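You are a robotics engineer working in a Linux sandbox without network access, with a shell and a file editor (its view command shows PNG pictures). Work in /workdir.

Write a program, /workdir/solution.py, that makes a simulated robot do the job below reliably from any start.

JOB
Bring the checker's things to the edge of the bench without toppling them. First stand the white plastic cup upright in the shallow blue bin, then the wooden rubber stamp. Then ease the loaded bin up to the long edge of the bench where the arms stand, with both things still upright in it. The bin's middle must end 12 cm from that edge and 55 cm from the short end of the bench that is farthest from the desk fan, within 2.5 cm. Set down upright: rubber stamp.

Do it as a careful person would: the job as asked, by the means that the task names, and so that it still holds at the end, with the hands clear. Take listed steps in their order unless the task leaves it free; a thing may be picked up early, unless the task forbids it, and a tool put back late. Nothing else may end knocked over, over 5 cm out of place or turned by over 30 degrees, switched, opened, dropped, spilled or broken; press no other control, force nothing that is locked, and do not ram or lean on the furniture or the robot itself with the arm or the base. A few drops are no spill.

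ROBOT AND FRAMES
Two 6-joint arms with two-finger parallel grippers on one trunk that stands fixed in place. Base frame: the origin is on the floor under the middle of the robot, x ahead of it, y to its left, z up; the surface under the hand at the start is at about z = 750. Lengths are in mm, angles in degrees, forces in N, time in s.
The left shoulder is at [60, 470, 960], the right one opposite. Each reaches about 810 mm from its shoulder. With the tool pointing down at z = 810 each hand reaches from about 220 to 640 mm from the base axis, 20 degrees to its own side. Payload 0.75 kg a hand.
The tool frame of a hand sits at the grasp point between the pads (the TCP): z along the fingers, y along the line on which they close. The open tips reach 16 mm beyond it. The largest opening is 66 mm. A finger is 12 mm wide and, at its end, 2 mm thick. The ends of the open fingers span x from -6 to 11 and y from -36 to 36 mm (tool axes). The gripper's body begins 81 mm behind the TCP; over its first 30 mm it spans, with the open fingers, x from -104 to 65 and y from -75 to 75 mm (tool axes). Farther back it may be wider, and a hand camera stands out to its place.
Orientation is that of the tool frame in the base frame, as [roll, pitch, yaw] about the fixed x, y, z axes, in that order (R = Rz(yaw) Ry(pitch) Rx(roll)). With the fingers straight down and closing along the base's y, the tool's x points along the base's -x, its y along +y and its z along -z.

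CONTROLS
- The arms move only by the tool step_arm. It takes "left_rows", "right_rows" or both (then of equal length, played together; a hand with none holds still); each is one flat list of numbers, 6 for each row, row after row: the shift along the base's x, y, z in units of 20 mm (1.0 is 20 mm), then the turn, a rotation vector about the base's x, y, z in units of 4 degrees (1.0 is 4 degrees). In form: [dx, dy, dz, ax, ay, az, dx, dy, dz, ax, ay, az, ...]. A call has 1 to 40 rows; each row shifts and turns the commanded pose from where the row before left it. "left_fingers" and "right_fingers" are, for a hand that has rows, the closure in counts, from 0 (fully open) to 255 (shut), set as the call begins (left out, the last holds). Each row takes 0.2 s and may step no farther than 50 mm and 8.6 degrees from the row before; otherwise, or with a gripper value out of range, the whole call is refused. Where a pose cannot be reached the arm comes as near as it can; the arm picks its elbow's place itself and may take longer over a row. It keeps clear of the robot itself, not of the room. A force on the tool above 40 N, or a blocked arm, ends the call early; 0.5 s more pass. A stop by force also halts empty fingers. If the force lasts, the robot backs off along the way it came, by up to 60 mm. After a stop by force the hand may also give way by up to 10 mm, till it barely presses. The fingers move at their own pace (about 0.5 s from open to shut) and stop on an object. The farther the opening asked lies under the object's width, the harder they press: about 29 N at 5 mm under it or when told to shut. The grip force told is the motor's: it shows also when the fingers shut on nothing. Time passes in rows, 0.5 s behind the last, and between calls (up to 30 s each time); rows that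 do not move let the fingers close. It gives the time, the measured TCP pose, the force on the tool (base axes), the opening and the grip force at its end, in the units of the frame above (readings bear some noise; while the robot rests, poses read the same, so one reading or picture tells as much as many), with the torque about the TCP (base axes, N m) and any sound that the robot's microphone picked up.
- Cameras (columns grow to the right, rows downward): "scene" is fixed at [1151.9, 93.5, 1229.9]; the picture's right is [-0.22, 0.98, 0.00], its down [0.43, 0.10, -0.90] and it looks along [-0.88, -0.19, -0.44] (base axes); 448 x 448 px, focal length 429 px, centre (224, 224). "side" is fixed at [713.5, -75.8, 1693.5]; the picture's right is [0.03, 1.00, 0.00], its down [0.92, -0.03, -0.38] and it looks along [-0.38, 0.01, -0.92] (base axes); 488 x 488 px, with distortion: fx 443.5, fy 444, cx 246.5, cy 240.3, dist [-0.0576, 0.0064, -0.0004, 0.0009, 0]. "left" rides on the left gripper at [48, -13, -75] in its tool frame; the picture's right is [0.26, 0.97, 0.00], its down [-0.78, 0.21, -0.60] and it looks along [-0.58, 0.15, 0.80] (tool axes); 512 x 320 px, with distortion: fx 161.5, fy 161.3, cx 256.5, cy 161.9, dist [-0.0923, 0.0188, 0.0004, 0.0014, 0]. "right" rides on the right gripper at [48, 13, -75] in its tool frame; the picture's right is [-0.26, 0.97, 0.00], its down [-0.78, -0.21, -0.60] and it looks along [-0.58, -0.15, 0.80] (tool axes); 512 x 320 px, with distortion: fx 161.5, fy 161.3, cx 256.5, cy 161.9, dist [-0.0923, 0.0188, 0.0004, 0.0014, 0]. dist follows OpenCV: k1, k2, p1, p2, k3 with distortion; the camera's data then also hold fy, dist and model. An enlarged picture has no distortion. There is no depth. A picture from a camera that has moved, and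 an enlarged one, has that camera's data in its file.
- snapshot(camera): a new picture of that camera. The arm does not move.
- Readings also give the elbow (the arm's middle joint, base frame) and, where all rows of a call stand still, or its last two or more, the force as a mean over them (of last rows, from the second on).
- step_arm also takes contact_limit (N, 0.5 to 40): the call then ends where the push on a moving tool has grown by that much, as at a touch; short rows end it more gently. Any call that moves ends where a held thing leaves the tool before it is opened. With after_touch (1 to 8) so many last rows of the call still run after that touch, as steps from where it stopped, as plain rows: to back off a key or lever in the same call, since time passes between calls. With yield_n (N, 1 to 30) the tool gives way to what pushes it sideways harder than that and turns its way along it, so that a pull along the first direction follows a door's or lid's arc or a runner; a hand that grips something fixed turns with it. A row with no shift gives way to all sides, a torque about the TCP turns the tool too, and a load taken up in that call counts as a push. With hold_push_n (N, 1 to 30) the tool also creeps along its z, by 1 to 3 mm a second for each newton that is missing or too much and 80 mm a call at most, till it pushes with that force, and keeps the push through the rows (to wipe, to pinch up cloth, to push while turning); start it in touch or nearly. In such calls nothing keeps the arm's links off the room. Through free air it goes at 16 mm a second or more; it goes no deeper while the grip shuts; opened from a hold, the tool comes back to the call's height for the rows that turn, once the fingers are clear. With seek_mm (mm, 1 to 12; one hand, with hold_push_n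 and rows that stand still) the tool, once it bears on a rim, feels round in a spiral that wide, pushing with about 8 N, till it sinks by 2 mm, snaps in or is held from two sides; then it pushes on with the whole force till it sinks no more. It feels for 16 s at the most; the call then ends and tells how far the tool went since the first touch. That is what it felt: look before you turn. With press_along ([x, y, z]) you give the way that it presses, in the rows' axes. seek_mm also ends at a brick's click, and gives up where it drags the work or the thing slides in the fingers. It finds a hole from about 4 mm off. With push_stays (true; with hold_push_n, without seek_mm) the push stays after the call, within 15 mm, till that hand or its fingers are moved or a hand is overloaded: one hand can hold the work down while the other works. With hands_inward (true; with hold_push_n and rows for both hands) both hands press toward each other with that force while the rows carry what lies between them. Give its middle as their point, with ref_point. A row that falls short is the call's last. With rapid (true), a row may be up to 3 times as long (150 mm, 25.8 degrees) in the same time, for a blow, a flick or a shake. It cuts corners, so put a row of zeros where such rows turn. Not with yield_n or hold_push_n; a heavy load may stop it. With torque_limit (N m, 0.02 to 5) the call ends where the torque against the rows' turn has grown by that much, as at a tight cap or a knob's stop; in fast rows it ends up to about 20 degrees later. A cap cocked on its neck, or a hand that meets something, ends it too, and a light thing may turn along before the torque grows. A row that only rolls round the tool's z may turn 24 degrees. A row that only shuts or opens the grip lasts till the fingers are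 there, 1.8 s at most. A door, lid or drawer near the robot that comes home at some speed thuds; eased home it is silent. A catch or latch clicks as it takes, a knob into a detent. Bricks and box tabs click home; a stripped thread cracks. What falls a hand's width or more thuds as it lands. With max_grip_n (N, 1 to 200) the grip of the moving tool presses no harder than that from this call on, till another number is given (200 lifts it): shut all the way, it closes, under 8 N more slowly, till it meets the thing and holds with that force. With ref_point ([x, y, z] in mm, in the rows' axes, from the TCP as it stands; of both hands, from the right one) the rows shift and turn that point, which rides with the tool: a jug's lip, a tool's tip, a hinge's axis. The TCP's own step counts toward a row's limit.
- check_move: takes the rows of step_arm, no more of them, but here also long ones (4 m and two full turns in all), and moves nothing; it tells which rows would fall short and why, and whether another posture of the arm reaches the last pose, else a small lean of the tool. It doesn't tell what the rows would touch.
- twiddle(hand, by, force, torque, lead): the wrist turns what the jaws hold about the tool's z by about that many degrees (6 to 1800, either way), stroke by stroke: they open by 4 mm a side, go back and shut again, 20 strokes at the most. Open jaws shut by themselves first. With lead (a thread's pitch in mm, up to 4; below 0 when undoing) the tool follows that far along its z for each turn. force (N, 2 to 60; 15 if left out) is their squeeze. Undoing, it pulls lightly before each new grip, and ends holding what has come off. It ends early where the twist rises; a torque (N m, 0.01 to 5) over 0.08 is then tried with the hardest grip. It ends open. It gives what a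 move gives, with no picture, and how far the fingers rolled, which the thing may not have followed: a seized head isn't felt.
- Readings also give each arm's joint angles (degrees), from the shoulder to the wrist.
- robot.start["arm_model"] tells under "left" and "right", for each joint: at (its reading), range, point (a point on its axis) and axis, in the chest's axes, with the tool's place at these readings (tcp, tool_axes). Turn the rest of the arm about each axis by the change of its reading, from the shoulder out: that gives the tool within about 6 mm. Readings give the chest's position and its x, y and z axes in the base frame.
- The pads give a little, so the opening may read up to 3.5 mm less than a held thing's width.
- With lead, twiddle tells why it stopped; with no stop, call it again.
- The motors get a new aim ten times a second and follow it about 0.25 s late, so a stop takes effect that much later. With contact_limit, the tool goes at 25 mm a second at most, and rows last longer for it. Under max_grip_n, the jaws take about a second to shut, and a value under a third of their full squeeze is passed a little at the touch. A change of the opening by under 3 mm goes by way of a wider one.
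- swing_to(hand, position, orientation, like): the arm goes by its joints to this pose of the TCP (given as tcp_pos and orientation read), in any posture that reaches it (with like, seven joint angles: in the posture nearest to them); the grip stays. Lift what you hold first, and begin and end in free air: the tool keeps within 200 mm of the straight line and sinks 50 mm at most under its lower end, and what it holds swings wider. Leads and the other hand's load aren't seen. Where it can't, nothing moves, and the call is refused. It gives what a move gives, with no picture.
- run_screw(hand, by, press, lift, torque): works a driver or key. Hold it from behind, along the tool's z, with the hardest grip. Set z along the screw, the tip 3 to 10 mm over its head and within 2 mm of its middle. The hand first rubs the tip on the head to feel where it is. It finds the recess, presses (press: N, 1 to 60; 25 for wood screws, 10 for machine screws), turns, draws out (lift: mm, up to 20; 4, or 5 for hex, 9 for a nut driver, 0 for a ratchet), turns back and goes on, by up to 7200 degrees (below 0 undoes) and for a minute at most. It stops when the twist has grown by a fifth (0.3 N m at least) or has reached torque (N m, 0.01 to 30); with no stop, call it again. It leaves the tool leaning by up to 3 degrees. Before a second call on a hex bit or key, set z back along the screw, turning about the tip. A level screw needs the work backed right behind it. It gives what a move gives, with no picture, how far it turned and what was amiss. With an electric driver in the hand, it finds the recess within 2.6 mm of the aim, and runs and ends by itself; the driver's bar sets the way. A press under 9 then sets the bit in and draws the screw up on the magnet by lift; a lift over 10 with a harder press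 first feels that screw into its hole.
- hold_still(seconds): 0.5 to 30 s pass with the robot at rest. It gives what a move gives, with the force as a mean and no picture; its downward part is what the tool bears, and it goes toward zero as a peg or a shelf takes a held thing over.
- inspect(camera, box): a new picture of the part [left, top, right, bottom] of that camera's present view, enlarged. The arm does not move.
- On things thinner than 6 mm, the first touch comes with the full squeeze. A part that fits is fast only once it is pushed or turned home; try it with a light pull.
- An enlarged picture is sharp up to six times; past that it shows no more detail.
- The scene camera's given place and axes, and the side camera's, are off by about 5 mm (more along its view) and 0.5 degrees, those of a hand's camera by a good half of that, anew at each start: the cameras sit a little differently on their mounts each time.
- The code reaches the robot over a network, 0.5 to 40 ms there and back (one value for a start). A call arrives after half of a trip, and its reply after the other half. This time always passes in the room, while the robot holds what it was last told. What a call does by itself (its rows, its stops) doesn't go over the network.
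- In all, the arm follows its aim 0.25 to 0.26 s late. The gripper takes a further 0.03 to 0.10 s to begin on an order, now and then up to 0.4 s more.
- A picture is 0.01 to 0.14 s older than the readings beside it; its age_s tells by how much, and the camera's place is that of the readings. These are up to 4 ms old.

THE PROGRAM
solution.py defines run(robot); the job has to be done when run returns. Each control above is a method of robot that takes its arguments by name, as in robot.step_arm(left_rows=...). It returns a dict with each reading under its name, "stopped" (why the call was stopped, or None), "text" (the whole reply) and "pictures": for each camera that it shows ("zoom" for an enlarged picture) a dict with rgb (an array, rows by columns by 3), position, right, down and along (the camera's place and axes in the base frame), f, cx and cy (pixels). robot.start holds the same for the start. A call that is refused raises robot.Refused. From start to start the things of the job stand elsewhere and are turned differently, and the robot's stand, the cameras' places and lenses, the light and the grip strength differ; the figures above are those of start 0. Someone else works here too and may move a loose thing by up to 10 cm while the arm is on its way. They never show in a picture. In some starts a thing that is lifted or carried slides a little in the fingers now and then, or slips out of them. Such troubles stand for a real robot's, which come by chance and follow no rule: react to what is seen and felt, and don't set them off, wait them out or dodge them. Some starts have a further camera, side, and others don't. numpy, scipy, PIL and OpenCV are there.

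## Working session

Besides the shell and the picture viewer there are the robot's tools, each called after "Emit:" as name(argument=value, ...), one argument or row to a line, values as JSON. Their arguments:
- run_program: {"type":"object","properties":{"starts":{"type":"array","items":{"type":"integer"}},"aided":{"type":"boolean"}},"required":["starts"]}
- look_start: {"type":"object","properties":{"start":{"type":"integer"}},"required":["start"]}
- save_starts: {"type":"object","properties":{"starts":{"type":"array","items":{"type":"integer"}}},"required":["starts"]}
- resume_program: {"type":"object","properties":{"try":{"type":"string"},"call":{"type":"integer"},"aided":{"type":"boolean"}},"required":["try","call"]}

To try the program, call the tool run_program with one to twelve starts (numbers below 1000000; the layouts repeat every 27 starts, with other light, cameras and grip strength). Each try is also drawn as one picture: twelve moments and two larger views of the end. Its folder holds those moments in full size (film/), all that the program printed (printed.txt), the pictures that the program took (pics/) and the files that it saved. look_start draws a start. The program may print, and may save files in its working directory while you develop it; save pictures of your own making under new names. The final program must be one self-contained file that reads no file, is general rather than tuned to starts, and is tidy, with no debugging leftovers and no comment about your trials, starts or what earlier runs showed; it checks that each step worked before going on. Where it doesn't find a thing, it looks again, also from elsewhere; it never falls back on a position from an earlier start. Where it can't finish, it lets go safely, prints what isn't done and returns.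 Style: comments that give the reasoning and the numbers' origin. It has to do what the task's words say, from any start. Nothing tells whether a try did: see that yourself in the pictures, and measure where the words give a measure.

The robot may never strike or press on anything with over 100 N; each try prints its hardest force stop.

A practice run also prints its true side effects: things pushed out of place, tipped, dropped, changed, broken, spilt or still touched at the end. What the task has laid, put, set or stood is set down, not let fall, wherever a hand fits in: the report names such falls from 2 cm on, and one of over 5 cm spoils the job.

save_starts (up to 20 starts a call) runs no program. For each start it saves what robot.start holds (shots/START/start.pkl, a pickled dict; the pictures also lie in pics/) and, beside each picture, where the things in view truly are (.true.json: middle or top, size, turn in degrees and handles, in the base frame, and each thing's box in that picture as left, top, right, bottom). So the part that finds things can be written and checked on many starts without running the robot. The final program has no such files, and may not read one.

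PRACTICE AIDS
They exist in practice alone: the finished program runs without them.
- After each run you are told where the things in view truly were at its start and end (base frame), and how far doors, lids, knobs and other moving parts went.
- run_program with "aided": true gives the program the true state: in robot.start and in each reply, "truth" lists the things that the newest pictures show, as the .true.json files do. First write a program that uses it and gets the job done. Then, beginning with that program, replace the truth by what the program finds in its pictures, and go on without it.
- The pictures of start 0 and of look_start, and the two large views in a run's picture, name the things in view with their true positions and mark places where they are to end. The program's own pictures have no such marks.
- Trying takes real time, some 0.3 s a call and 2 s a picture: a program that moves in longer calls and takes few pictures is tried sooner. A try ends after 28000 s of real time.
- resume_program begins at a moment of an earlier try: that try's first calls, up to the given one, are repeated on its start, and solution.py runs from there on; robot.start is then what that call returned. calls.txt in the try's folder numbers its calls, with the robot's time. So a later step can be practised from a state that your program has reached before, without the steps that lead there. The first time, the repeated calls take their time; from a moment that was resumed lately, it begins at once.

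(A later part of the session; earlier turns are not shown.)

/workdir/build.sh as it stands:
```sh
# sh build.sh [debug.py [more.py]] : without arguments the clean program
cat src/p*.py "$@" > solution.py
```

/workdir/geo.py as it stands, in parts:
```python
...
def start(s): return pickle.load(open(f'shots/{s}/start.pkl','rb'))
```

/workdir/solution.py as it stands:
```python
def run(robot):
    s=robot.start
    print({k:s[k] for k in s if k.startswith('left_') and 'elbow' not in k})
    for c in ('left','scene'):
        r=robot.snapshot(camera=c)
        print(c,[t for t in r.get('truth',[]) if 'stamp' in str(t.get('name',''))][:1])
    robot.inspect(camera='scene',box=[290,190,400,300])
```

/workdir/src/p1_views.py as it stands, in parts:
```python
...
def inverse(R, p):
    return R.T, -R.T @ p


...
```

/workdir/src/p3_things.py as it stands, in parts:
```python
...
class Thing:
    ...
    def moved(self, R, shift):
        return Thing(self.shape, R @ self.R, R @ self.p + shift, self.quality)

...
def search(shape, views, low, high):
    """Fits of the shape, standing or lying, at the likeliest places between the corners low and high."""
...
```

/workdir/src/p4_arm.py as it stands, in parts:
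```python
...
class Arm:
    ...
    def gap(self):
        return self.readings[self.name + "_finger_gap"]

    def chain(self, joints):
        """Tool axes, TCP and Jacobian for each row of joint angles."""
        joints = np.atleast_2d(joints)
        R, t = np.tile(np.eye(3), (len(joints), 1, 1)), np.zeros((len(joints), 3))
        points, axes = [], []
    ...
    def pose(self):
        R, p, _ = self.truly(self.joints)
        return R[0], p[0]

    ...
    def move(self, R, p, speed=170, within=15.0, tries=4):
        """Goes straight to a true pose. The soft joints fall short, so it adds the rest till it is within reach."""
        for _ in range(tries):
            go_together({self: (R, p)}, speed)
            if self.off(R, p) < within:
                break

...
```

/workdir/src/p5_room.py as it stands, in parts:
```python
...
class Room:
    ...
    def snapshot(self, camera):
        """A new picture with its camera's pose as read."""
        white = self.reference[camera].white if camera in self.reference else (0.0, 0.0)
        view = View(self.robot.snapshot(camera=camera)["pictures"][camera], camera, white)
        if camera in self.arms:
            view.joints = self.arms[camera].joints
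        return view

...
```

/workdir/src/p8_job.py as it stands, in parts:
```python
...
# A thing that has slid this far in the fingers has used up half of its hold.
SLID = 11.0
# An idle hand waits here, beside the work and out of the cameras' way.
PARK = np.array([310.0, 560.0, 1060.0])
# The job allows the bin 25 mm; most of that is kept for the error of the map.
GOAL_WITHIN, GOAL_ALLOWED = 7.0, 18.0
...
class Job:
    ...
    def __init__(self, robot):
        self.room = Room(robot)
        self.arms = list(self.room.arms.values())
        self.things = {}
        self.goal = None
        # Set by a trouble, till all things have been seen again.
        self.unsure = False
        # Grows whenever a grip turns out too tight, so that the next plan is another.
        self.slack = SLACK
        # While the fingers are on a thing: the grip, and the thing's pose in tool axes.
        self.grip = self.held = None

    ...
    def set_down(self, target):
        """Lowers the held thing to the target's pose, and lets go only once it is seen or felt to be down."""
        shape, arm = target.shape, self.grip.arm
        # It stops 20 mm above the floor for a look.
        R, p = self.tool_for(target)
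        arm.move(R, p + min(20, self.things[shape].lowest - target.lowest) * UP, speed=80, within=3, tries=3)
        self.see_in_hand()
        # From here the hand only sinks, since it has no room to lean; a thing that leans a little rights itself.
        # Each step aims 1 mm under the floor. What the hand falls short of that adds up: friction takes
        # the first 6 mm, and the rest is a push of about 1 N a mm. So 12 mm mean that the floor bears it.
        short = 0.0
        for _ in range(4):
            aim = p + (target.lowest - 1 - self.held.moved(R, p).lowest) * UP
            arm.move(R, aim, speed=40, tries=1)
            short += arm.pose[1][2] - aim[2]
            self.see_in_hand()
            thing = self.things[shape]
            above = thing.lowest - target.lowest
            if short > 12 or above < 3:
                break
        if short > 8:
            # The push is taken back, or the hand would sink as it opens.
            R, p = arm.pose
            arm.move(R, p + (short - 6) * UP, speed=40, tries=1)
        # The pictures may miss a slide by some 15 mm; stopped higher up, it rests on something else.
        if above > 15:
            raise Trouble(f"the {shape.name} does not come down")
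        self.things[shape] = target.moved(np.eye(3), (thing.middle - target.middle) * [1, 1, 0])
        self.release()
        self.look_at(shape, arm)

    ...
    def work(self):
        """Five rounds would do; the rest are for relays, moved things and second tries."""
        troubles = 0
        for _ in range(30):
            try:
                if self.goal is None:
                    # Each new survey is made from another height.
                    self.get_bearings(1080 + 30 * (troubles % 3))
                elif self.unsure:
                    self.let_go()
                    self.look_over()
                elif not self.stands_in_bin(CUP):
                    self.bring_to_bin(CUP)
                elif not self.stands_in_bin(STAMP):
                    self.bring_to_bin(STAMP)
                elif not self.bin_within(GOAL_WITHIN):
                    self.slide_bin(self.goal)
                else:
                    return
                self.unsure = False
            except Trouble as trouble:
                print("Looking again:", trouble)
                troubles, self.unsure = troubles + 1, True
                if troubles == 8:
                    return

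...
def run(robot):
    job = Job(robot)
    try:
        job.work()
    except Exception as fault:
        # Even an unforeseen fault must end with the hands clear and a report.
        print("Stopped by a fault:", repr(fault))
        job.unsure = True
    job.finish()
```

Emit:
resume_program(
  try="028_start160",
  call=109,
  aided=true,
)

```text
start 160: the program ran to its end; ended at 134 s after 3 calls; force stops 0; side effects: stamp is still touched; picture: runs/035_start160/film.png
truly, at the start (base frame, mm): reject cup middle [298.0, -228.0, 800.0], turned -127.0 degrees; shallow blue bin top [532.0, -27.0, 754.0], turned 180.0 degrees; rubber stamp middle [347.0, 258.0, 788.0], turned -142.0 degrees; shallow bin middle [532.0, -27.0, 789.0], turned 180.0 degrees; bare bench strip top [320.0, -150.0, 750.0], turned 90.0 degrees; dial middle [505.0, 200.0, 798.0], turned to 0.0 degrees (shut 0.0, open 355.0); clockwork timer middle [505.0, 200.0, 767.0], turned -110.0 degrees; batch card middle [520.0, 340.0, 751.0], turned 94.0 degrees; nozzle cap middle [585.0, -415.0, 838.0], turned 65.0 degrees; fresh glue bottle middle [585.0, -415.0, 798.0], turned 65.0 degrees; nozzle cap middle [650.0, -470.0, 838.0], turned 115.0 degrees
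truly, at the end (base frame, mm): reject cup middle [515.0, -111.0, 804.0], turned -99.0 degrees; shallow blue bin top [532.0, -27.0, 754.0], turned 180.0 degrees; rubber stamp middle [487.0, 41.0, 811.0], turned -135.0 degrees; shallow bin middle [532.0, -27.0, 789.0], turned 180.0 degrees; bare bench strip top [320.0, -150.0, 750.0], turned 90.0 degrees; dial middle [505.0, 200.0, 798.0], turned to 0.0 degrees (shut 0.0, open 355.0); clockwork timer middle [505.0, 200.0, 767.0], turned -110.0 degrees; batch card middle [520.0, 340.0, 751.0], turned 94.0 degrees; plain toy head middle [810.0, 69.0, 784.0], turned 159.0 degrees; plain toy head middle [812.0, 11.0, 783.0], turned -106.0 degrees; plain toy head middle [808.0, 105.0, 779.0], turned -61.0 degrees; plain toy head middle [814.0, 54.0, 771.0], turned 172.0 degrees; plain toy head middle [819.0, 17.0, 764.0], turned 92.0 degrees; plain toy head middle [823.0, 40.0, 789.0], turned -146.0 degrees; plastic flower middle [723.0, 270.0, 752.0], turned 153.0 degrees; plain toy head middle [817.0, 94.0, 764.0], turned -139.0 degrees
truly, parts that move: dial turns from 0 (shut) to 355 (open) degrees: 0 at the start, 0 to 0 on the way, 0 at the end
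{'left_tcp_pos': [489.9, 34.6, 813.0], 'left_orientation': [-177.3, 18.8, 155.9], 'left_wrist_force': [-3.6, 3.9, -0.3], 'left_mean force': [-4.4, 4.93, -0.07], 'left_torque': [0.12, -0.04, -0.02], 'left_finger_gap': 23.0, 'left_finger_force': 24.8, 'left_joint angles': [46.9, 50.0, 0.0, 60.6, -5.9, 51.2, 25.2]}
left [{'name': 'rubber stamp', 'centre': [487.0, 41.0, 811.0], 'size': [58.0, 30.0, 76.0], 'yaw': -135.0, 'tilt': 1, 'foot_top_z': [772.0, 849.0]}]
scene [{'name': 'rubber stamp', 'centre': [487.0, 41.0, 811.0], 'size': [58.0, 30.0, 76.0], 'yaw': -135.0, 'tilt': 1, 'foot_top_z': [772.0, 849.0]}]
```

```bash
cd /workdir && cat > sinks.py <<'E'
# per set_down: steps between the last looks in hand and the release, with forces
import glob,re,sys,numpy as np
for pre in sys.argv[1:]:
  for d in sorted(glob.glob(f'runs/{pre}_*')):
    try: L=open(d+'/log.txt').read().splitlines()
    except: continue
    ev=[]
    for l in L:
        m=re.search(r'move (\w+) \[([^\]]*)\] \[([^\]]*)\]',l)
        if m: ev.append(('m',np.array(m[2].split(),float),np.array(m[3].split(),float)))
        m=re.search(r'held .* low ([\d.]+)',l)
        if m: ev.append(('h',float(m[1]),name))
        m=re.search(r'look \d+ hand (\w+)',l)
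        if m: name=m[1]
        if re.search(r'look \d+ (ok|MISS) (cup|stamp)',l): ev.append(('l',))
    out=[]
    for i,e in enumerate(ev):
        if e[0]=='h' and i+3<len(ev) and [x[0] for x in ev[i+1:i+3]]==['m','m']:
            j=i; s=[]
            while ev[j][0]=='h' and ev[j][1]<790 and ev[j-1][0]=='m':
                s.insert(0,'%+.0f/%.0f'%(ev[j-1][2][2],ev[j][1]-750)); j-=2
            out.append(e[2][0]+':'+' '.join(s))
    print(d[5:],' | '.join(out))
E
python3 sinks.py 019 024 025 026
```

```text
019_start100 c:-0/24 +1/4 | s:-1/19 +1/-0 | s:-2/22 +1/3
019_start101 c:+2/26 +0/3 | s:-1/19 +1/-0 | s:-2/22 +6/9 -2/1
019_start102 c:-0/24 +1/3 | s:-3/21 +7/10 +1/4
019_start103 c:+1/24 +0/3 | s:+2/21 +2/0 | s:-2/22 +2/4
019_start104 c:-2/22 +0/3 | s:+2/21 +2/-0 | s:+0/24 +0/3
019_start105 c:-1/23 +1/4 | s:-2/22 +4/4 -0/2
019_start106 c:-2/22 +2/5 | s:+0/24 +0/3
019_start107 c:-1/23 +1/3 | s:+2/25 +0/3
019_start108 c:-2/21 +2/5 | s:-2/22 +1/4
019_start109 c:+0/24 -1/2 | s:+2/21 -1/-2 | s:+2/24 +3/5
019_start110 c:+0/24 +1/3 | s:+2/25 -0/2
019_start111 c:-1/22 +0/3 | s:+0/19 -0/-1 | s:+1/24 +0/2
024_start112 c:-2/22 +5/8 -0/3 | s:-1/19 +0/-1 | s:+2/24 -2/1
024_start113 c:+1/25 +1/4 | s:-3/21 +1/3
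024_start114 c:-1/23 -1/2 | s:+2/26 +2/5
024_start115 c:+1/25 +1/4 | s:-2/20 +4/7
024_start116 c:+1/24 +0/3 | s:-1/19 +0/-0 | s:-2/22 +4/7 +0/3
024_start117 c:-0/24 +5/8 -1/2 | s:-3/21 +3/6
024_start118 c:-0/23 +1/4 | s:-0/20 +1/3
024_start119 c:-1/23 -0/3 | s:+1/24 -0/2
024_start120 c:-2/21 +3/6 | s:-2/22 +2/5
024_start121 c:-0/22 +2/4 | s:-1/23 -0/2
024_start122 c:+1/24 -2/2 | s:-1/24 +0/-2 -1/-3 -1/-3 +9/12
024_start129 c:-0/24 -1/1 | s:-4/18 +2/5
025_start109 c:+3/27 -0/3 | s:-1/19 +2/-0 | s:+2/25 -0/3
025_start121 c:+1/24 -0/3 | s:-3/20 +3/6
025_start122 c:-0/23 -2/2 | s:-0/23 +0/3
025_start123 c:+1/25 +1/3 | s:+0/24 +0/3
025_start124 c:+1/24 +1/3 | s:-2/22 -1/3
025_start125 c:-2/22 +4/7 | s:+2/25 +1/4
025_start126 c:-0/24 -0/3 | s:-2/22 +3/6
025_start127 c:+1/25 -0/3 | s:-2/18 +2/1 | s:-1/23 +1/3
025_start128 c:-2/21 +6/9 +2/4 | s:+1/20 +0/-1 | s:+1/25 +0/4
025_start130 c:-0/23 -0/3 | s:+0/19 -0/-1 | s:+0/24 +5/8 +0/3
026_start131 c:+0/24 +1/3 | s:-0/20 -0/-1 | s:-1/21 +0/4
026_start132 c:+0/24 -0/2 | s:+0/22 +2/5
026_start133 c:-1/23 +0/4 | s:+2/25 +0/3
026_start134 c:-1/23 +1/3 | s:-2/21 +2/5
026_start135 c:-1/23 +0/3 | s:+2/26 +2/5
026_start136 c:-1/23 +2/5 | s:-1/19 +2/1 | s:+0/24 +0/3
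026_start137 c:-5/18 +7/10 +1/4 | s:-1/22 -0/-0
026_start138 c:+1/25 +1/4 | s:-1/19 +0/-1 | s:+0/23 +0/3
026_start139 c:-0/23 +6/9 -1/2 | s:-1/18 +2/1 | s:-2/21 +4/7
026_start140 c:-0/23 +1/4 | s:-2/22 -0/2
026_start141 c:+0/24 -1/2 | s:+2/26 +3/6
026_start142 c:-3/21 +5/8 +0/3 | s:-2/21 +3/6
```

```bash
cd /workdir && python3 - <<'E'
import glob,numpy as np
A=[]
for k,f in enumerate(sorted(glob.glob('runs/02[4569]_*/force.txt'))):
    a=np.array([l.split()[1:] for l in open(f)],float); A.append(np.c_[a,np.full(len(a),k)])
A=np.concatenate(A); print(len(A))
for lo,hi in ((200,350),(350,450),(450,500),(500,540),(540,560),(560,580),(580,620)):
    m=(A[:,0]>=lo)&(A[:,0]<hi)
    print(lo,hi,m.sum(),'Fz pct',np.percentile(A[m,3],[0,1,10,50,90,99,100]).round(1),'|F|',np.percentile(np.linalg.norm(A[m,1:4],axis=1),[50,90,99,100]).round(1))
E
cat > probe.py <<'E'
def run(robot):
    def show(tag,r):
        t=[t for t in robot.snapshot(camera='left').get('truth',[]) if 'stamp' in t['name']]
        print(tag,r['left_tcp_pos'],r.get('left_mean force'),r['left_finger_gap'],r.get('stopped'),t and (t[0]['foot_top_z'],t[0]['tilt']))
    show('0',robot.start)
    show('still',robot.step_arm(left_rows=[0]*24))
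    for k in range(5):
        show('down17',robot.step_arm(left_rows=[0,0,-17/80,0,0,0]*4+[0]*12))
    show('open',robot.step_arm(left_rows=[0]*24,left_fingers=54))
    show('up56',robot.step_arm(left_rows=[0,0,56/160,0,0,0]*8+[0]*12))
E
cp probe.py solution.py
```

```text
3297
200 350 483 Fz pct [-14.3 -13.1 -10.9   0.7   7.3   8.4   9.7] |F| [ 9.6 13.9 16.3 17.9]
350 450 956 Fz pct [-11.6 -11.1  -9.8  -3.7   5.5   7.1   9.6] |F| [10.6 17.2 19.5 20.9]
450 500 209 Fz pct [-10.  -10.   -7.8   2.    6.2   8.5   9.1] |F| [ 9.9 20.6 22.8 23.1]
500 540 751 Fz pct [-12.8 -11.   -9.3   1.7   6.1   8.7   9.5] |F| [ 9.2 22.4 25.1 26.6]
540 560 553 Fz pct [-11.5 -10.6  -9.    0.4   5.5   6.9  10.8] |F| [ 9.7 24.6 28.4 31. ]
560 580 289 Fz pct [-15.7 -14.6  -9.4  -2.1   4.8   6.5   8.1] |F| [17.1 29.7 32.2 34.9]
580 620 47 Fz pct [-15.8 -14.8  -8.7  -4.5   2.4   5.5   6.1] |F| [29.2 35.5 37.8 38.4]
```

Emit:
resume_program(
  try="028_start160",
  call=113,
  aided=true,
)

```text
start 160: the program ran to its end; ended at 150 s after 17 calls; force stops 1, the hardest at 40 N; side effects: none; picture: runs/036_start160/film.png
truly, at the start (base frame, mm): reject cup middle [298.0, -228.0, 800.0], turned -127.0 degrees; shallow blue bin top [532.0, -27.0, 754.0], turned 180.0 degrees; rubber stamp middle [347.0, 258.0, 788.0], turned -142.0 degrees; shallow bin middle [532.0, -27.0, 789.0], turned 180.0 degrees; bare bench strip top [320.0, -150.0, 750.0], turned 90.0 degrees; dial middle [505.0, 200.0, 798.0], turned to 0.0 degrees (shut 0.0, open 355.0); clockwork timer middle [505.0, 200.0, 767.0], turned -110.0 degrees; batch card middle [520.0, 340.0, 751.0], turned 94.0 degrees; nozzle cap middle [585.0, -415.0, 838.0], turned 65.0 degrees; fresh glue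 bottle middle [585.0, -415.0, 798.0], turned 65.0 degrees; nozzle cap middle [650.0, -470.0, 838.0], turned 115.0 degrees
truly, at the end (base frame, mm): reject cup middle [516.0, -110.0, 804.0], turned -99.0 degrees; shallow blue bin top [533.0, -26.0, 754.0], turned 180.0 degrees; rubber stamp middle [498.0, 42.0, 792.0], turned -135.0 degrees; shallow bin middle [533.0, -26.0, 789.0], turned 180.0 degrees; bare bench strip top [320.0, -150.0, 750.0], turned 90.0 degrees; dial middle [505.0, 200.0, 798.0], turned to 0.0 degrees (shut 0.0, open 355.0); clockwork timer middle [505.0, 200.0, 767.0], turned -110.0 degrees; plain toy head middle [812.0, 11.0, 783.0], turned -106.0 degrees; plain toy head middle [810.0, 69.0, 784.0], turned 159.0 degrees; plain toy head middle [814.0, 54.0, 771.0], turned 172.0 degrees; plain toy head middle [808.0, 105.0, 779.0], turned -61.0 degrees; plain toy head middle [819.0, 17.0, 764.0], turned 92.0 degrees; plain toy head middle [823.0, 40.0, 789.0], turned -146.0 degrees; plain toy head middle [820.0, -21.0, 765.0], turned 61.0 degrees; batch card middle [520.0, 340.0, 751.0], turned 94.0 degrees; plain toy head middle [817.0, 94.0, 764.0], turned -139.0 degrees
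truly, parts that move: dial turns from 0 (shut) to 355 (open) degrees: 0 at the start, 0 to 0 on the way, 0 at the end
0 [493.7, 30.7, 812.1] [-1.5, 1.61, 5.1] 23.0 None ([771.0, 849.0], 2)
still [493.6, 30.8, 811.6] [-0.32, 0.94, 4.97] 23.0 None ([770.0, 848.0], 2)
down17 [494.2, 29.7, 796.6] [3.33, -2.68, 5.38] 23.0 None ([755.0, 833.0], 2)
down17 [496.4, 26.6, 794.1] [-4.59, 4.22, 14.33] 22.8 None ([754.0, 831.0], 1)
down17 [500.1, 23.3, 792.9] [-12.67, 12.89, 21.2] 22.9 None ([753.0, 832.0], 6)
down17 [505.3, 18.2, 792.0] [-16.09, 16.01, 29.87] 22.1 None ([753.0, 834.0], 13)
down17 [507.4, 16.1, 792.2] None 21.8 stopped in row 3 (left hand): the force on the tool passed its limit at 40 N (the readings are from after the stop); the commanded pose is now the measured one ([753.0, 834.0], 15)
open [504.5, 13.2, 793.0] [-1.33, -0.73, 0.05] 51.1 None ([753.0, 834.0], 14)
up56 [503.8, 19.9, 823.8] [-0.19, -0.96, -9.12] 51.7 None ([754.0, 830.0], 0)
```

```bash
cd /workdir && cp -r src old/src_ctx7 && cat ed.py && python3 - <<'E'
import glob
def sub(old,new):
    fs=[f for f in glob.glob('src/p*.py') if old in open(f).read()]
    assert len(fs)==1 and open(fs[0]).read().count(old)==1,(old,fs)
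    s=open(fs[0]).read(); open(fs[0],'w').write(s.replace(old,new))
sub('''        return self.readings[self.name + "_finger_gap"]
''','''        return self.readings[self.name + "_finger_gap"]

    @property
    def upward_force(self):
        return self.readings[self.name + "_wrist_force"][2]
''')
sub('''SLID = 11.0
''','''SLID = 11.0
# The joints' friction reads as an upward force of up to 11 N on a sinking hand; beyond that, something bears it.
BORNE = 12.0
''')
sub('''        # Each step aims 1 mm under the floor. What the hand falls short of that adds up: friction takes
        # the first 6 mm, and the rest is a push of about 1 N a mm. So 12 mm mean that the floor bears it.
        short = 0.0
        for _ in range(4):
''','''        # Each step aims 1 mm under the floor, and what the hand falls short of that adds up to a push. At 0.3 N a mm,
        # friction alone can hold the hand back by 40 mm, so it is the force that tells of the floor.
        short = 0.0
        for _ in range(6):
''')
sub('''            above = thing.lowest - target.lowest
            if short > 12 or above < 3:
                break
        if short > 8:
            # The push is taken back, or the hand would sink as it opens.
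            R, p = arm.pose
            arm.move(R, p + (short - 6) * UP, speed=40, tries=1)
        # The pictures may miss a slide by some 15 mm; stopped higher up, it rests on something else.
        if above > 15:
''','''            above, borne = thing.lowest - target.lowest, arm.upward_force > BORNE
            if borne or above < 3:
                break
        if borne:
            # Taking back all of the shortfall restores the balance that the hand had in the air, so it stays put.
            R, p = arm.pose
            arm.move(R, p + short * UP, speed=40, tries=1)
        # The pictures may miss a slide by some 15 mm; borne higher up, it rests on something else.
        # Not borne, it may be 6 mm up at the most, which is too little for it to bounce over.
        if above > (15 if borne else 6):
''')
sub('''        # Set by a trouble, till all things have been seen again.
        self.unsure = False
''','''        # The last trouble, till all things have been seen again.
        self.trouble = None
''')
sub('''                elif self.unsure:
''','''                elif self.trouble:
''')
sub('''                self.unsure = False
            except Trouble''','''                self.trouble = None
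            except Trouble''')
sub('troubles, self.unsure = troubles + 1, True','troubles, self.trouble = troubles + 1, str(trouble)')
sub('''        if self.unsure:
            undone.append("the end state could not be checked")''','''        if self.trouble:
            undone.append(f"the end state could not be checked ({self.trouble})")''')
sub('''        print("Stopped by a fault:", repr(fault))
        job.unsure = True
''','''        job.trouble = repr(fault)
''')
E
grep -n unsure src/*.py debug.py
cat > rel.py <<'E'

# ---- aided logging of true release heights ----
_rel=Job.release
def _r(j):
    sh=j.held.shape
    if sh is not BIN:
        T=[t for t in j.room.robot.snapshot(camera=j.grip.arm.name).get('truth',[]) if t['name'] in('rubber stamp' if sh is STAMP else 'reject cup',)]
        if T: print('REL',sh.name,T[0]['foot_top_z'][0],'tilt',T[0]['tilt'],'Fz',j.grip.arm.upward_force,end='; ')
    _rel(j)
Job.release=_r
E
sh build.sh debug.py rel.py; awk 'length>120' src/p*.py
```

```text
def sub(s,old,new):
    assert s.count(old)==1,(s.count(old),old)
    return s.replace(old,new)
def head(t): return '\n\n# '+'-'*117+'\n# '+t+'\n# '+'-'*117+'\n\n'
```

Emit:
run_program(
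  starts=[160,187,167,168,169,170,171,172,173,174,175,176],
  aided=true,
)

```text
start 160: the program ran to its end; ended at 234 s after 196 calls; force stops 0; side effects: none; picture: runs/037_start160/film.png
truly, at the start (base frame, mm): reject cup middle [298.0, -228.0, 800.0], turned -127.0 degrees; shallow blue bin top [532.0, -27.0, 754.0], turned 180.0 degrees; rubber stamp middle [347.0, 258.0, 788.0], turned -142.0 degrees; shallow bin middle [532.0, -27.0, 789.0], turned 180.0 degrees; bare bench strip top [320.0, -150.0, 750.0], turned 90.0 degrees; dial middle [505.0, 200.0, 798.0], turned to 0.0 degrees (shut 0.0, open 355.0); clockwork timer middle [505.0, 200.0, 767.0], turned -110.0 degrees; batch card middle [520.0, 340.0, 751.0], turned 94.0 degrees; nozzle cap middle [585.0, -415.0, 838.0], turned 65.0 degrees; fresh glue bottle middle [585.0, -415.0, 798.0], turned 65.0 degrees; nozzle cap middle [650.0, -470.0, 838.0], turned 115.0 degrees
truly, at the end (base frame, mm): reject cup middle [297.0, -8.0, 804.0], turned -99.0 degrees; shallow blue bin top [314.0, 76.0, 754.0], turned 179.0 degrees; rubber stamp middle [270.0, 148.0, 792.0], turned -133.0 degrees; shallow bin middle [314.0, 76.0, 789.0], turned 179.0 degrees; bare bench strip top [320.0, -150.0, 750.0], turned 90.0 degrees; nozzle cap middle [585.0, -415.0, 838.0], turned 65.0 degrees; ink pad middle [545.0, 485.0, 758.0], turned 90.0 degrees; nozzle cap middle [650.0, -470.0, 838.0], turned 115.0 degrees; fresh glue bottle middle [585.0, -415.0, 798.0], turned 65.0 degrees; batch card middle [520.0, 340.0, 751.0], turned 94.0 degrees; bench scale middle [615.0, -640.0, 759.0], turned -90.0 degrees
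truly, parts that move: dial turns from 0 (shut) to 355 (open) degrees: 0 at the start, 0 to 0 on the way, 0 at the end; bench scale tare button slides from 0 (shut) to 2 (open) mm: -0 at the start, -0 to -0 on the way, -0 at the end
REL cup 753.0 tilt 1 Fz 9.6; REL stamp 756.0 tilt 1 Fz 4.4; Done: cup and stamp stand in the bin at its place.
goal [313.6  70.8] bin [313.3  73.3]

start 187: the program ran to its end; ended at 224 s after 183 calls; force stops 0; side effects: none; picture: runs/037_start187/film.png
truly, at the start (base frame, mm): reject cup middle [298.0, -228.0, 800.0], turned -127.0 degrees; shallow blue bin top [532.0, -27.0, 754.0], turned 180.0 degrees; rubber stamp middle [347.0, 258.0, 788.0], turned -142.0 degrees; shallow bin middle [532.0, -27.0, 789.0], turned 180.0 degrees; bare bench strip top [320.0, -150.0, 750.0], turned 90.0 degrees; dial middle [505.0, 200.0, 798.0], turned to 0.0 degrees (shut 0.0, open 355.0); clockwork timer middle [505.0, 200.0, 767.0], turned -110.0 degrees; nozzle cap middle [585.0, -415.0, 838.0], turned 65.0 degrees; fresh glue bottle middle [585.0, -415.0, 798.0], turned 65.0 degrees; batch card middle [520.0, 340.0, 751.0], turned 94.0 degrees; fresh glue bottle middle [650.0, -470.0, 798.0], turned 115.0 degrees
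truly, at the end (base frame, mm): reject cup middle [289.0, -9.0, 804.0], turned -94.0 degrees; shallow blue bin top [310.0, 80.0, 754.0], turned 178.0 degrees; rubber stamp middle [268.0, 149.0, 792.0], turned -134.0 degrees; shallow bin middle [310.0, 80.0, 789.0], turned 178.0 degrees; bare bench strip top [320.0, -150.0, 750.0], turned 90.0 degrees; nozzle cap middle [585.0, -415.0, 838.0], turned 65.0 degrees; bench scale tare button middle [529.0, -695.0, 769.0], slid to -0.0 (shut 0.0, open 2.0); ink pad middle [545.0, 485.0, 758.0], turned 90.0 degrees; fresh glue bottle middle [585.0, -415.0, 798.0], turned 65.0 degrees; bench scale middle [615.0, -640.0, 759.0], turned -90.0 degrees; batch card middle [520.0, 340.0, 751.0], turned 94.0 degrees; fresh glue bottle middle [650.0, -470.0, 798.0], turned 115.0 degrees
truly, parts that move: dial turns from 0 (shut) to 355 (open) degrees: 0 at the start, 0 to 0 on the way, 0 at the end; bench scale tare button slides from 0 (shut) to 2 (open) mm: -0 at the start, -0 to -0 on the way, -0 at the end
REL cup 754.0 tilt 0 Fz 7.6; REL stamp 756.0 tilt 0 Fz 5.0; Done: cup and stamp stand in the bin at its place.
goal [316.   71.2] bin [313.1  75.1]

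start 167: the program ran to its end; ended at 280 s after 243 calls; force stops 0; side effects: none; picture: runs/037_start167/film.png
truly, at the start (base frame, mm): reject cup middle [330.0, -339.0, 800.0], turned 129.0 degrees; shallow blue bin top [653.0, -225.0, 754.0], turned 180.0 degrees; rubber stamp middle [357.0, 139.0, 788.0], turned 91.0 degrees; shallow bin middle [653.0, -225.0, 789.0], turned 180.0 degrees; bare bench strip top [370.0, -250.0, 750.0], turned 90.0 degrees; nozzle cap middle [635.0, -515.0, 838.0], turned 65.0 degrees; fresh glue bottle middle [635.0, -515.0, 798.0], turned 65.0 degrees; dial middle [555.0, 100.0, 798.0], turned to 0.0 degrees (shut 0.0, open 355.0); clockwork timer middle [555.0, 100.0, 767.0], turned -110.0 degrees; nozzle cap middle [700.0, -570.0, 838.0], turned 115.0 degrees; fresh glue bottle middle [700.0, -570.0, 798.0], turned 115.0 degrees
truly, at the end (base frame, mm): reject cup middle [335.0, -113.0, 804.0], turned 137.0 degrees; shallow blue bin top [355.0, -22.0, 754.0], turned 177.0 degrees; rubber stamp middle [375.0, 22.0, 792.0], turned 56.0 degrees; shallow bin middle [355.0, -22.0, 789.0], turned 177.0 degrees; bare bench strip top [370.0, -250.0, 750.0], turned 90.0 degrees; nozzle cap middle [635.0, -515.0, 838.0], turned 65.0 degrees; fresh glue bottle middle [635.0, -515.0, 798.0], turned 65.0 degrees
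truly, parts that move: dial turns from 0 (shut) to 355 (open) degrees: 0 at the start, 0 to 0 on the way, 0 at the end
REL cup 754.0 tilt 3 Fz 4.4; REL stamp 754.0 tilt 1 Fz 6.3; Done: cup and stamp stand in the bin at its place.
goal [358.5 -22.5] bin [357.2 -21.2]

start 168: the program ran to its end; ended at 215 s after 179 calls; force stops 0; side effects: none; picture: runs/037_start168/film.png
truly, at the start (base frame, mm): reject cup middle [295.0, -202.0, 800.0], turned 145.0 degrees; shallow blue bin top [534.0, 8.0, 754.0], turned 180.0 degrees; rubber stamp middle [306.0, 191.0, 788.0], turned -140.0 degrees; shallow bin middle [534.0, 8.0, 789.0], turned 180.0 degrees; bare bench strip top [370.0, -50.0, 750.0], turned 90.0 degrees; dial middle [555.0, 300.0, 798.0], turned to 0.0 degrees (shut 0.0, open 355.0); clockwork timer middle [555.0, 300.0, 767.0], turned -110.0 degrees; nozzle cap middle [635.0, -315.0, 838.0], turned 65.0 degrees; fresh glue bottle middle [635.0, -315.0, 798.0], turned 65.0 degrees; batch card middle [570.0, 440.0, 751.0], turned 94.0 degrees; nozzle cap middle [700.0, -370.0, 838.0], turned 115.0 degrees; fresh glue bottle middle [700.0, -370.0, 798.0], turned 115.0 degrees
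truly, at the end (base frame, mm): reject cup middle [346.0, 87.0, 804.0], turned 152.0 degrees; shallow blue bin top [359.0, 179.0, 754.0], turned -178.0 degrees; rubber stamp middle [310.0, 245.0, 792.0], turned -102.0 degrees; shallow bin middle [359.0, 179.0, 789.0], turned -178.0 degrees; bare bench strip top [370.0, -50.0, 750.0], turned 90.0 degrees; bench scale tare button middle [579.0, -595.0, 769.0], slid to -0.0 (shut 0.0, open 2.0); batch card middle [570.0, 440.0, 751.0], turned 94.0 degrees; ink pad middle [595.0, 585.0, 758.0], turned 90.0 degrees; dial middle [555.0, 300.0, 798.0], turned to 0.0 degrees (shut 0.0, open 355.0)
truly, parts that move: dial turns from 0 (shut) to 355 (open) degrees: 0 at the start, 0 to 0 on the way, 0 at the end; bench scale tare button slides from 0 (shut) to 2 (open) mm: -0 at the start, -0 to -0 on the way, -0 at the end; desk fan vanes turns from 0 (shut) to 180 (open) degrees: 0 at the start, 0 to 0 on the way, 0 at the end
REL cup 753.0 tilt 4 Fz 6.3; REL stamp 755.0 tilt 3 Fz 4.2; Done: cup and stamp stand in the bin at its place.
goal [360.8 176.9] bin [361.4 179.1]

start 169: the program ran to its end; ended at 228 s after 186 calls; force stops 0; side effects: none; picture: runs/037_start169/film.png
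truly, at the start (base frame, mm): reject cup middle [348.0, -407.0, 800.0], turned 71.0 degrees; shallow blue bin top [583.0, -116.0, 754.0], turned 180.0 degrees; rubber stamp middle [346.0, 29.0, 788.0], turned -156.0 degrees; shallow bin middle [583.0, -116.0, 789.0], turned 180.0 degrees; bare bench strip top [320.0, -150.0, 750.0], turned 90.0 degrees; nozzle cap middle [585.0, -415.0, 838.0], turned 65.0 degrees; fresh glue bottle middle [585.0, -415.0, 798.0], turned 65.0 degrees; nozzle cap middle [650.0, -470.0, 838.0], turned 115.0 degrees; dial middle [505.0, 200.0, 798.0], turned to 0.0 degrees (shut 0.0, open 355.0); fresh glue bottle middle [650.0, -470.0, 798.0], turned 115.0 degrees; clockwork timer middle [505.0, 200.0, 767.0], turned -110.0 degrees; tyre bag middle [743.0, -362.0, 775.0]
truly, at the end (base frame, mm): reject cup middle [292.0, -9.0, 804.0], turned 139.0 degrees; shallow blue bin top [311.0, 80.0, 754.0], turned 179.0 degrees; rubber stamp middle [271.0, 103.0, 792.0], turned 150.0 degrees; shallow bin middle [311.0, 80.0, 789.0], turned 179.0 degrees; bare bench strip top [320.0, -150.0, 750.0], turned 90.0 degrees; nozzle cap middle [585.0, -415.0, 838.0], turned 65.0 degrees; bench scale tare button middle [529.0, -695.0, 769.0], slid to -0.0 (shut 0.0, open 2.0); ink pad middle [545.0, 485.0, 758.0], turned 90.0 degrees; fresh glue bottle middle [585.0, -415.0, 798.0], turned 65.0 degrees; batch card middle [520.0, 340.0, 751.0], turned 94.0 degrees; bench scale middle [615.0, -640.0, 759.0], turned -90.0 degrees; fresh glue bottle middle [650.0, -470.0, 798.0], turned 115.0 degrees
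truly, parts that move: dial turns from 0 (shut) to 355 (open) degrees: 0 at the start, 0 to 0 on the way, 0 at the end; bench scale tare button slides from 0 (shut) to 2 (open) mm: -0 at the start, -0 to -0 on the way, -0 at the end
REL cup 754.0 tilt 1 Fz 9.3; REL stamp 755.0 tilt 1 Fz 4.4; Done: cup and stamp stand in the bin at its place.
goal [314.5  76.5] bin [313.1  82.4]

start 170: the program ran to its end; ended at 280 s after 242 calls; force stops 0; side effects: none; picture: runs/037_start170/film.png
truly, at the start (base frame, mm): reject cup middle [294.0, -189.0, 800.0], turned -74.0 degrees; shallow blue bin top [611.0, -108.0, 754.0], turned 180.0 degrees; rubber stamp middle [359.0, 264.0, 788.0], turned 83.0 degrees; shallow bin middle [611.0, -108.0, 789.0], turned 180.0 degrees; bare bench strip top [370.0, -100.0, 750.0], turned 90.0 degrees; dial middle [555.0, 250.0, 798.0], turned to 0.0 degrees (shut 0.0, open 355.0); clockwork timer middle [555.0, 250.0, 767.0], turned -110.0 degrees; nozzle cap middle [635.0, -365.0, 838.0], turned 65.0 degrees; batch card middle [570.0, 390.0, 751.0], turned 94.0 degrees; fresh glue bottle middle [635.0, -365.0, 798.0], turned 65.0 degrees; nozzle cap middle [700.0, -420.0, 838.0], turned 115.0 degrees
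truly, at the end (base frame, mm): reject cup middle [381.0, 37.0, 804.0], turned -71.0 degrees; shallow blue bin top [359.0, 129.0, 754.0], turned 180.0 degrees; rubber stamp middle [318.0, 106.0, 792.0], turned 15.0 degrees; shallow bin middle [359.0, 129.0, 789.0], turned 180.0 degrees; bare bench strip top [370.0, -100.0, 750.0], turned 90.0 degrees; ink pad middle [595.0, 535.0, 758.0], turned 90.0 degrees; batch card middle [570.0, 390.0, 751.0], turned 94.0 degrees; nozzle cap middle [635.0, -365.0, 838.0], turned 65.0 degrees
truly, parts that move: dial turns from 0 (shut) to 355 (open) degrees: 0 at the start, 0 to 0 on the way, 0 at the end; bench scale tare button slides from 0 (shut) to 2 (open) mm: -0 at the start, -0 to -0 on the way, -0 at the end
REL cup 753.0 tilt 3 Fz 6.8; REL stamp 750.0 tilt 0 Fz 6.1; REL stamp 754.0 tilt 1 Fz 5.9; Done: cup and stamp stand in the bin at its place.
goal [359.4 129.1] bin [359.9 130. ]

start 171: the program ran to its end; ended at 225 s after 191 calls; force stops 0; side effects: none; picture: runs/037_start171/film.png
truly, at the start (base frame, mm): reject cup middle [395.0, -250.0, 800.0], turned 107.0 degrees; shallow blue bin top [599.0, -51.0, 754.0], turned 180.0 degrees; rubber stamp middle [340.0, 151.0, 788.0], turned -151.0 degrees; shallow bin middle [599.0, -51.0, 789.0], turned 180.0 degrees; bare bench strip top [370.0, -100.0, 750.0], turned 90.0 degrees; dial middle [555.0, 250.0, 798.0], turned to 0.0 degrees (shut 0.0, open 355.0); clockwork timer middle [555.0, 250.0, 767.0], turned -110.0 degrees; batch card middle [570.0, 390.0, 751.0], turned 94.0 degrees; nozzle cap middle [635.0, -365.0, 838.0], turned 65.0 degrees
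truly, at the end (base frame, mm): reject cup middle [403.0, 37.0, 804.0], turned 114.0 degrees; shallow blue bin top [359.0, 127.0, 754.0], turned 180.0 degrees; rubber stamp middle [317.0, 60.0, 792.0], turned -179.0 degrees; shallow bin middle [359.0, 127.0, 789.0], turned 180.0 degrees; bare bench strip top [370.0, -100.0, 750.0], turned 90.0 degrees; bench scale tare button middle [579.0, -645.0, 769.0], slid to -0.0 (shut 0.0, open 2.0); ink pad middle [595.0, 535.0, 758.0], turned 90.0 degrees; nozzle cap middle [635.0, -365.0, 838.0], turned 65.0 degrees; batch card middle [570.0, 390.0, 751.0], turned 94.0 degrees
truly, parts that move: dial turns from 0 (shut) to 355 (open) degrees: 0 at the start, 0 to 0 on the way, 0 at the end; bench scale tare button slides from 0 (shut) to 2 (open) mm: -0 at the start, -0 to -0 on the way, -0 at the end
REL cup 753.0 tilt 3 Fz 3.6; REL stamp 756.0 tilt 3 Fz 5.0; Done: cup and stamp stand in the bin at its place.
goal [359.2 121.1] bin [359.8 122.9]

start 172: the program ran to its end; ended at 224 s after 183 calls; force stops 0; side effects: none; picture: runs/037_start172/film.png
truly, at the start (base frame, mm): reject cup middle [296.0, -191.0, 800.0], turned 1.0 degrees; shallow blue bin top [509.0, -31.0, 754.0], turned -180.0 degrees; rubber stamp middle [366.0, 191.0, 788.0], turned 119.0 degrees; shallow bin middle [509.0, -31.0, 789.0], turned -180.0 degrees; bare bench strip top [370.0, -50.0, 750.0], turned 90.0 degrees; dial middle [555.0, 300.0, 798.0], turned to 0.0 degrees (shut 0.0, open 355.0); clockwork timer middle [555.0, 300.0, 767.0], turned -110.0 degrees; nozzle cap middle [635.0, -315.0, 838.0], turned 65.0 degrees; fresh glue bottle middle [635.0, -315.0, 798.0], turned 65.0 degrees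; batch card middle [570.0, 440.0, 751.0], turned 94.0 degrees
truly, at the end (base frame, mm): reject cup middle [336.0, 90.0, 804.0], turned 15.0 degrees; shallow blue bin top [356.0, 178.0, 754.0], turned 178.0 degrees; rubber stamp middle [338.0, 268.0, 792.0], turned 103.0 degrees; shallow bin middle [356.0, 178.0, 789.0], turned 178.0 degrees; bare bench strip top [370.0, -50.0, 750.0], turned 90.0 degrees; batch card middle [570.0, 440.0, 751.0], turned 94.0 degrees; ink pad middle [595.0, 585.0, 758.0], turned 90.0 degrees; dial middle [555.0, 300.0, 798.0], turned to 0.0 degrees (shut 0.0, open 355.0)
truly, parts that move: dial turns from 0 (shut) to 355 (open) degrees: 0 at the start, 0 to 0 on the way, 0 at the end; bench scale tare button slides from 0 (shut) to 2 (open) mm: -0 at the start, -0 to -0 on the way, -0 at the end; desk fan vanes turns from 0 (shut) to 180 (open) degrees: 0 at the start, 0 to 0 on the way, 0 at the end
REL cup 755.0 tilt 1 Fz 5.4; REL stamp 754.0 tilt 3 Fz 6.3; Done: cup and stamp stand in the bin at its place.
goal [362.5 177.5] bin [358.8 179. ]

start 173: the program ran to its end; ended at 220 s after 192 calls; force stops 0; side effects: none; picture: runs/037_start173/film.png
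truly, at the start (base frame, mm): reject cup middle [415.0, -338.0, 800.0], turned 39.0 degrees; shallow blue bin top [547.0, -68.0, 754.0], turned 180.0 degrees; rubber stamp middle [384.0, 29.0, 788.0], turned -65.0 degrees; shallow bin middle [547.0, -68.0, 789.0], turned 180.0 degrees; bare bench strip top [370.0, -150.0, 750.0], turned 90.0 degrees; nozzle cap middle [635.0, -415.0, 838.0], turned 65.0 degrees; fresh glue bottle middle [635.0, -415.0, 798.0], turned 65.0 degrees; dial middle [555.0, 200.0, 798.0], turned to 0.0 degrees (shut 0.0, open 355.0); clockwork timer middle [555.0, 200.0, 767.0], turned -110.0 degrees; nozzle cap middle [700.0, -470.0, 838.0], turned 115.0 degrees; fresh glue bottle middle [700.0, -470.0, 798.0], turned 115.0 degrees; tyre bag middle [793.0, -362.0, 775.0]; batch card middle [570.0, 340.0, 751.0], turned 94.0 degrees
truly, at the end (base frame, mm): reject cup middle [402.0, -16.0, 804.0], turned 68.0 degrees; shallow blue bin top [359.0, 76.0, 754.0], turned 179.0 degrees; rubber stamp middle [310.0, 6.0, 792.0], turned -92.0 degrees; shallow bin middle [359.0, 76.0, 789.0], turned 179.0 degrees; bare bench strip top [370.0, -150.0, 750.0], turned 90.0 degrees; nozzle cap middle [635.0, -415.0, 838.0], turned 65.0 degrees; ink pad middle [595.0, 485.0, 758.0], turned 90.0 degrees
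truly, parts that move: dial turns from 0 (shut) to 355 (open) degrees: 0 at the start, 0 to 0 on the way, 0 at the end; bench scale tare button slides from 0 (shut) to 2 (open) mm: -0 at the start, -0 to -0 on the way, -0 at the end
REL cup 754.0 tilt 3 Fz 4.6; REL stamp 754.0 tilt 7 Fz 5.3; Done: cup and stamp stand in the bin at its place.
goal [362.3  71.9] bin [362.   73.7]

start 174: the program ran to its end; ended at 249 s after 206 calls; force stops 0; side effects: none; picture: runs/037_start174/film.png
truly, at the start (base frame, mm): reject cup middle [304.0, -231.0, 800.0], turned -106.0 degrees; shallow blue bin top [633.0, -166.0, 754.0], turned 180.0 degrees; rubber stamp middle [457.0, 76.0, 788.0], turned 169.0 degrees; shallow bin middle [633.0, -166.0, 789.0], turned 180.0 degrees; bare bench strip top [370.0, -150.0, 750.0], turned 90.0 degrees; nozzle cap middle [635.0, -415.0, 838.0], turned 65.0 degrees; dial middle [555.0, 200.0, 798.0], turned to 0.0 degrees (shut 0.0, open 355.0); clockwork timer middle [555.0, 200.0, 767.0], turned -110.0 degrees; fresh glue bottle middle [635.0, -415.0, 798.0], turned 65.0 degrees; nozzle cap middle [700.0, -470.0, 838.0], turned 115.0 degrees; fresh glue bottle middle [700.0, -470.0, 798.0], turned 115.0 degrees; batch card middle [570.0, 340.0, 751.0], turned 94.0 degrees
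truly, at the end (base frame, mm): reject cup middle [337.0, -4.0, 804.0], turned -102.0 degrees; shallow blue bin top [352.0, 86.0, 754.0], turned 179.0 degrees; rubber stamp middle [349.0, 125.0, 792.0], turned 164.0 degrees; shallow bin middle [352.0, 86.0, 789.0], turned 179.0 degrees; bare bench strip top [370.0, -150.0, 750.0], turned 90.0 degrees; nozzle cap middle [635.0, -415.0, 838.0], turned 65.0 degrees; bench scale tare button middle [579.0, -695.0, 769.0], slid to -0.0 (shut 0.0, open 2.0); ink pad middle [595.0, 485.0, 758.0], turned 90.0 degrees
truly, parts that move: dial turns from 0 (shut) to 355 (open) degrees: 0 at the start, 0 to 0 on the way, 0 at the end; bench scale tare button slides from 0 (shut) to 2 (open) mm: -0 at the start, -0 to -0 on the way, -0 at the end
REL cup 755.0 tilt 1 Fz 5.6; REL stamp 754.0 tilt 0 Fz 5.8; Done: cup and stamp stand in the bin at its place.
goal [355.5  82.5] bin [350.6  86.9]

start 175: the program ran to its end; ended at 225 s after 184 calls; force stops 0; side effects: none; picture: runs/037_start175/film.png
truly, at the start (base frame, mm): reject cup middle [405.0, -208.0, 800.0], turned -96.0 degrees; shallow blue bin top [554.0, 32.0, 754.0], turned 180.0 degrees; rubber stamp middle [416.0, 374.0, 788.0], turned 44.0 degrees; shallow bin middle [554.0, 32.0, 789.0], turned 180.0 degrees; bare bench strip top [320.0, -50.0, 750.0], turned 90.0 degrees; dial middle [505.0, 300.0, 798.0], turned to 0.0 degrees (shut 0.0, open 355.0); clockwork timer middle [505.0, 300.0, 767.0], turned -110.0 degrees; nozzle cap middle [585.0, -315.0, 838.0], turned 65.0 degrees; fresh glue bottle middle [585.0, -315.0, 798.0], turned 65.0 degrees; nozzle cap middle [650.0, -370.0, 838.0], turned 115.0 degrees; batch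 card middle [520.0, 440.0, 751.0], turned 94.0 degrees; fresh glue bottle middle [650.0, -370.0, 798.0], turned 115.0 degrees; tyre bag middle [743.0, -262.0, 775.0]; flask lid middle [843.0, -145.0, 947.0], turned 90.0 degrees
truly, at the end (base frame, mm): reject cup middle [299.0, 92.0, 804.0], turned -81.0 degrees; shallow blue bin top [313.0, 181.0, 754.0], turned -179.0 degrees; rubber stamp middle [269.0, 246.0, 792.0], turned 47.0 degrees; shallow bin middle [313.0, 181.0, 789.0], turned -179.0 degrees; bare bench strip top [320.0, -50.0, 750.0], turned 90.0 degrees; bench scale tare button middle [529.0, -595.0, 769.0], slid to -0.0 (shut 0.0, open 2.0); batch card middle [520.0, 440.0, 751.0], turned 94.0 degrees; ink pad middle [545.0, 585.0, 758.0], turned 90.0 degrees; desk fan vanes middle [611.0, -827.0, 1015.0], turned to 0.0 degrees (shut 0.0, open 180.0); dial middle [505.0, 300.0, 798.0], turned to 0.0 degrees (shut 0.0, open 355.0); bench scale middle [615.0, -540.0, 759.0], turned -90.0 degrees; nozzle cap middle [585.0, -315.0, 838.0], turned 65.0 degrees; clockwork timer middle [505.0, 300.0, 767.0], turned -110.0 degrees; nozzle cap middle [650.0, -370.0, 838.0], turned 115.0 degrees
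truly, parts that move: dial turns from 0 (shut) to 355 (open) degrees: 0 at the start, 0 to 0 on the way, 0 at the end; bench scale tare button slides from 0 (shut) to 2 (open) mm: -0 at the start, -0 to -0 on the way, -0 at the end; desk fan vanes turns from 0 (shut) to 180 (open) degrees: 0 at the start, 0 to 0 on the way, 0 at the end
REL cup 752.0 tilt 5 Fz 5.9; REL stamp 754.0 tilt 1 Fz 6.1; Done: cup and stamp stand in the bin at its place.
goal [313.2 178.5] bin [312.1 181. ]

start 176: the program ran to its end; ended at 220 s after 190 calls; force stops 0; side effects: none; picture: runs/037_start176/film.png
truly, at the start (base frame, mm): reject cup middle [321.0, -305.0, 800.0], turned 92.0 degrees; shallow blue bin top [556.0, 31.0, 754.0], turned 180.0 degrees; rubber stamp middle [367.0, 360.0, 788.0], turned -47.0 degrees; shallow bin middle [556.0, 31.0, 789.0], turned 180.0 degrees; bare bench strip top [320.0, 0.0, 750.0], turned 90.0 degrees; dial middle [505.0, 350.0, 798.0], turned to 0.0 degrees (shut 0.0, open 355.0); clockwork timer middle [505.0, 350.0, 767.0], turned -110.0 degrees; batch card middle [520.0, 490.0, 751.0], turned 94.0 degrees; nozzle cap middle [585.0, -265.0, 838.0], turned 65.0 degrees
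truly, at the end (base frame, mm): reject cup middle [300.0, 137.0, 804.0], turned 120.0 degrees; shallow blue bin top [312.0, 228.0, 754.0], turned -179.0 degrees; rubber stamp middle [268.0, 293.0, 792.0], turned -55.0 degrees; shallow bin middle [312.0, 228.0, 789.0], turned -179.0 degrees; bare bench strip top [320.0, 0.0, 750.0], turned 90.0 degrees; bench scale tare button middle [529.0, -545.0, 769.0], slid to -0.0 (shut 0.0, open 2.0); batch card middle [520.0, 490.0, 751.0], turned 94.0 degrees; dial middle [505.0, 350.0, 798.0], turned to 0.0 degrees (shut 0.0, open 355.0); ink pad middle [545.0, 635.0, 758.0], turned 90.0 degrees; clockwork timer middle [505.0, 350.0, 767.0], turned -110.0 degrees; desk fan middle [593.0, -814.0, 949.0], turned 155.0 degrees; bench scale middle [615.0, -490.0, 759.0], turned -90.0 degrees
truly, parts that move: dial turns from 0 (shut) to 355 (open) degrees: 0 at the start, 0 to 0 on the way, 0 at the end; bench scale tare button slides from 0 (shut) to 2 (open) mm: -0 at the start, -0 to -0 on the way, -0 at the end; desk fan vanes turns from 0 (shut) to 180 (open) degrees: 0 at the start, 0 to 0 on the way, 0 at the end
REL cup 755.0 tilt 4 Fz 5.5; REL stamp 754.0 tilt 5 Fz 5.3; Done: cup and stamp stand in the bin at its place.
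goal [310.6 229. ] bin [308.2 230.9]
```

```bash
cd /workdir && cat > t25.py <<'E'

# ---- test: backlash before the sink / a slide that the pictures miss ----
_sd=Job.set_down
_count=[None]
def _s(j,target):
    arm=j.grip.arm
    if _count[0] is None: _count[0]=int(abs(j.room.robot.start['left_tcp_pos'][0])*10)
    _count[0]+=1
    mode=_count[0]%2; calls=[0]; mv=arm.move; see=j.see_in_hand
    def move(R,p,*a,**k):
        calls[0]+=1
        mv(R,p,*a,**k)
        if calls[0]==1 and mode==0:
            mv(R,p-9*UP,speed=40,within=3); mv(R,p+2*UP,speed=40,within=3,tries=6)
        if j.grip: print('[%+.0f %.0fN]'%(arm.pose[1][2]-p[2],arm.upward_force),end='')
    def blind():
        if calls[0]==1:
            see(); R,p=arm.pose; j.held=j.held.moved(R,p+12*UP).moved(*inverse(R,p))
        j.things[target.shape]=j.held.moved(*arm.pose)
    arm.move=move
    if mode: j.see_in_hand=blind
    print('\n','blind' if mode else 'backlash',end=' ')
    try: _sd(j,target)
    finally:
        del arm.move
        if mode: del j.see_in_hand
Job.set_down=_s
E
sh build.sh debug.py rel.py t25.py
```

```text
(no output)
```

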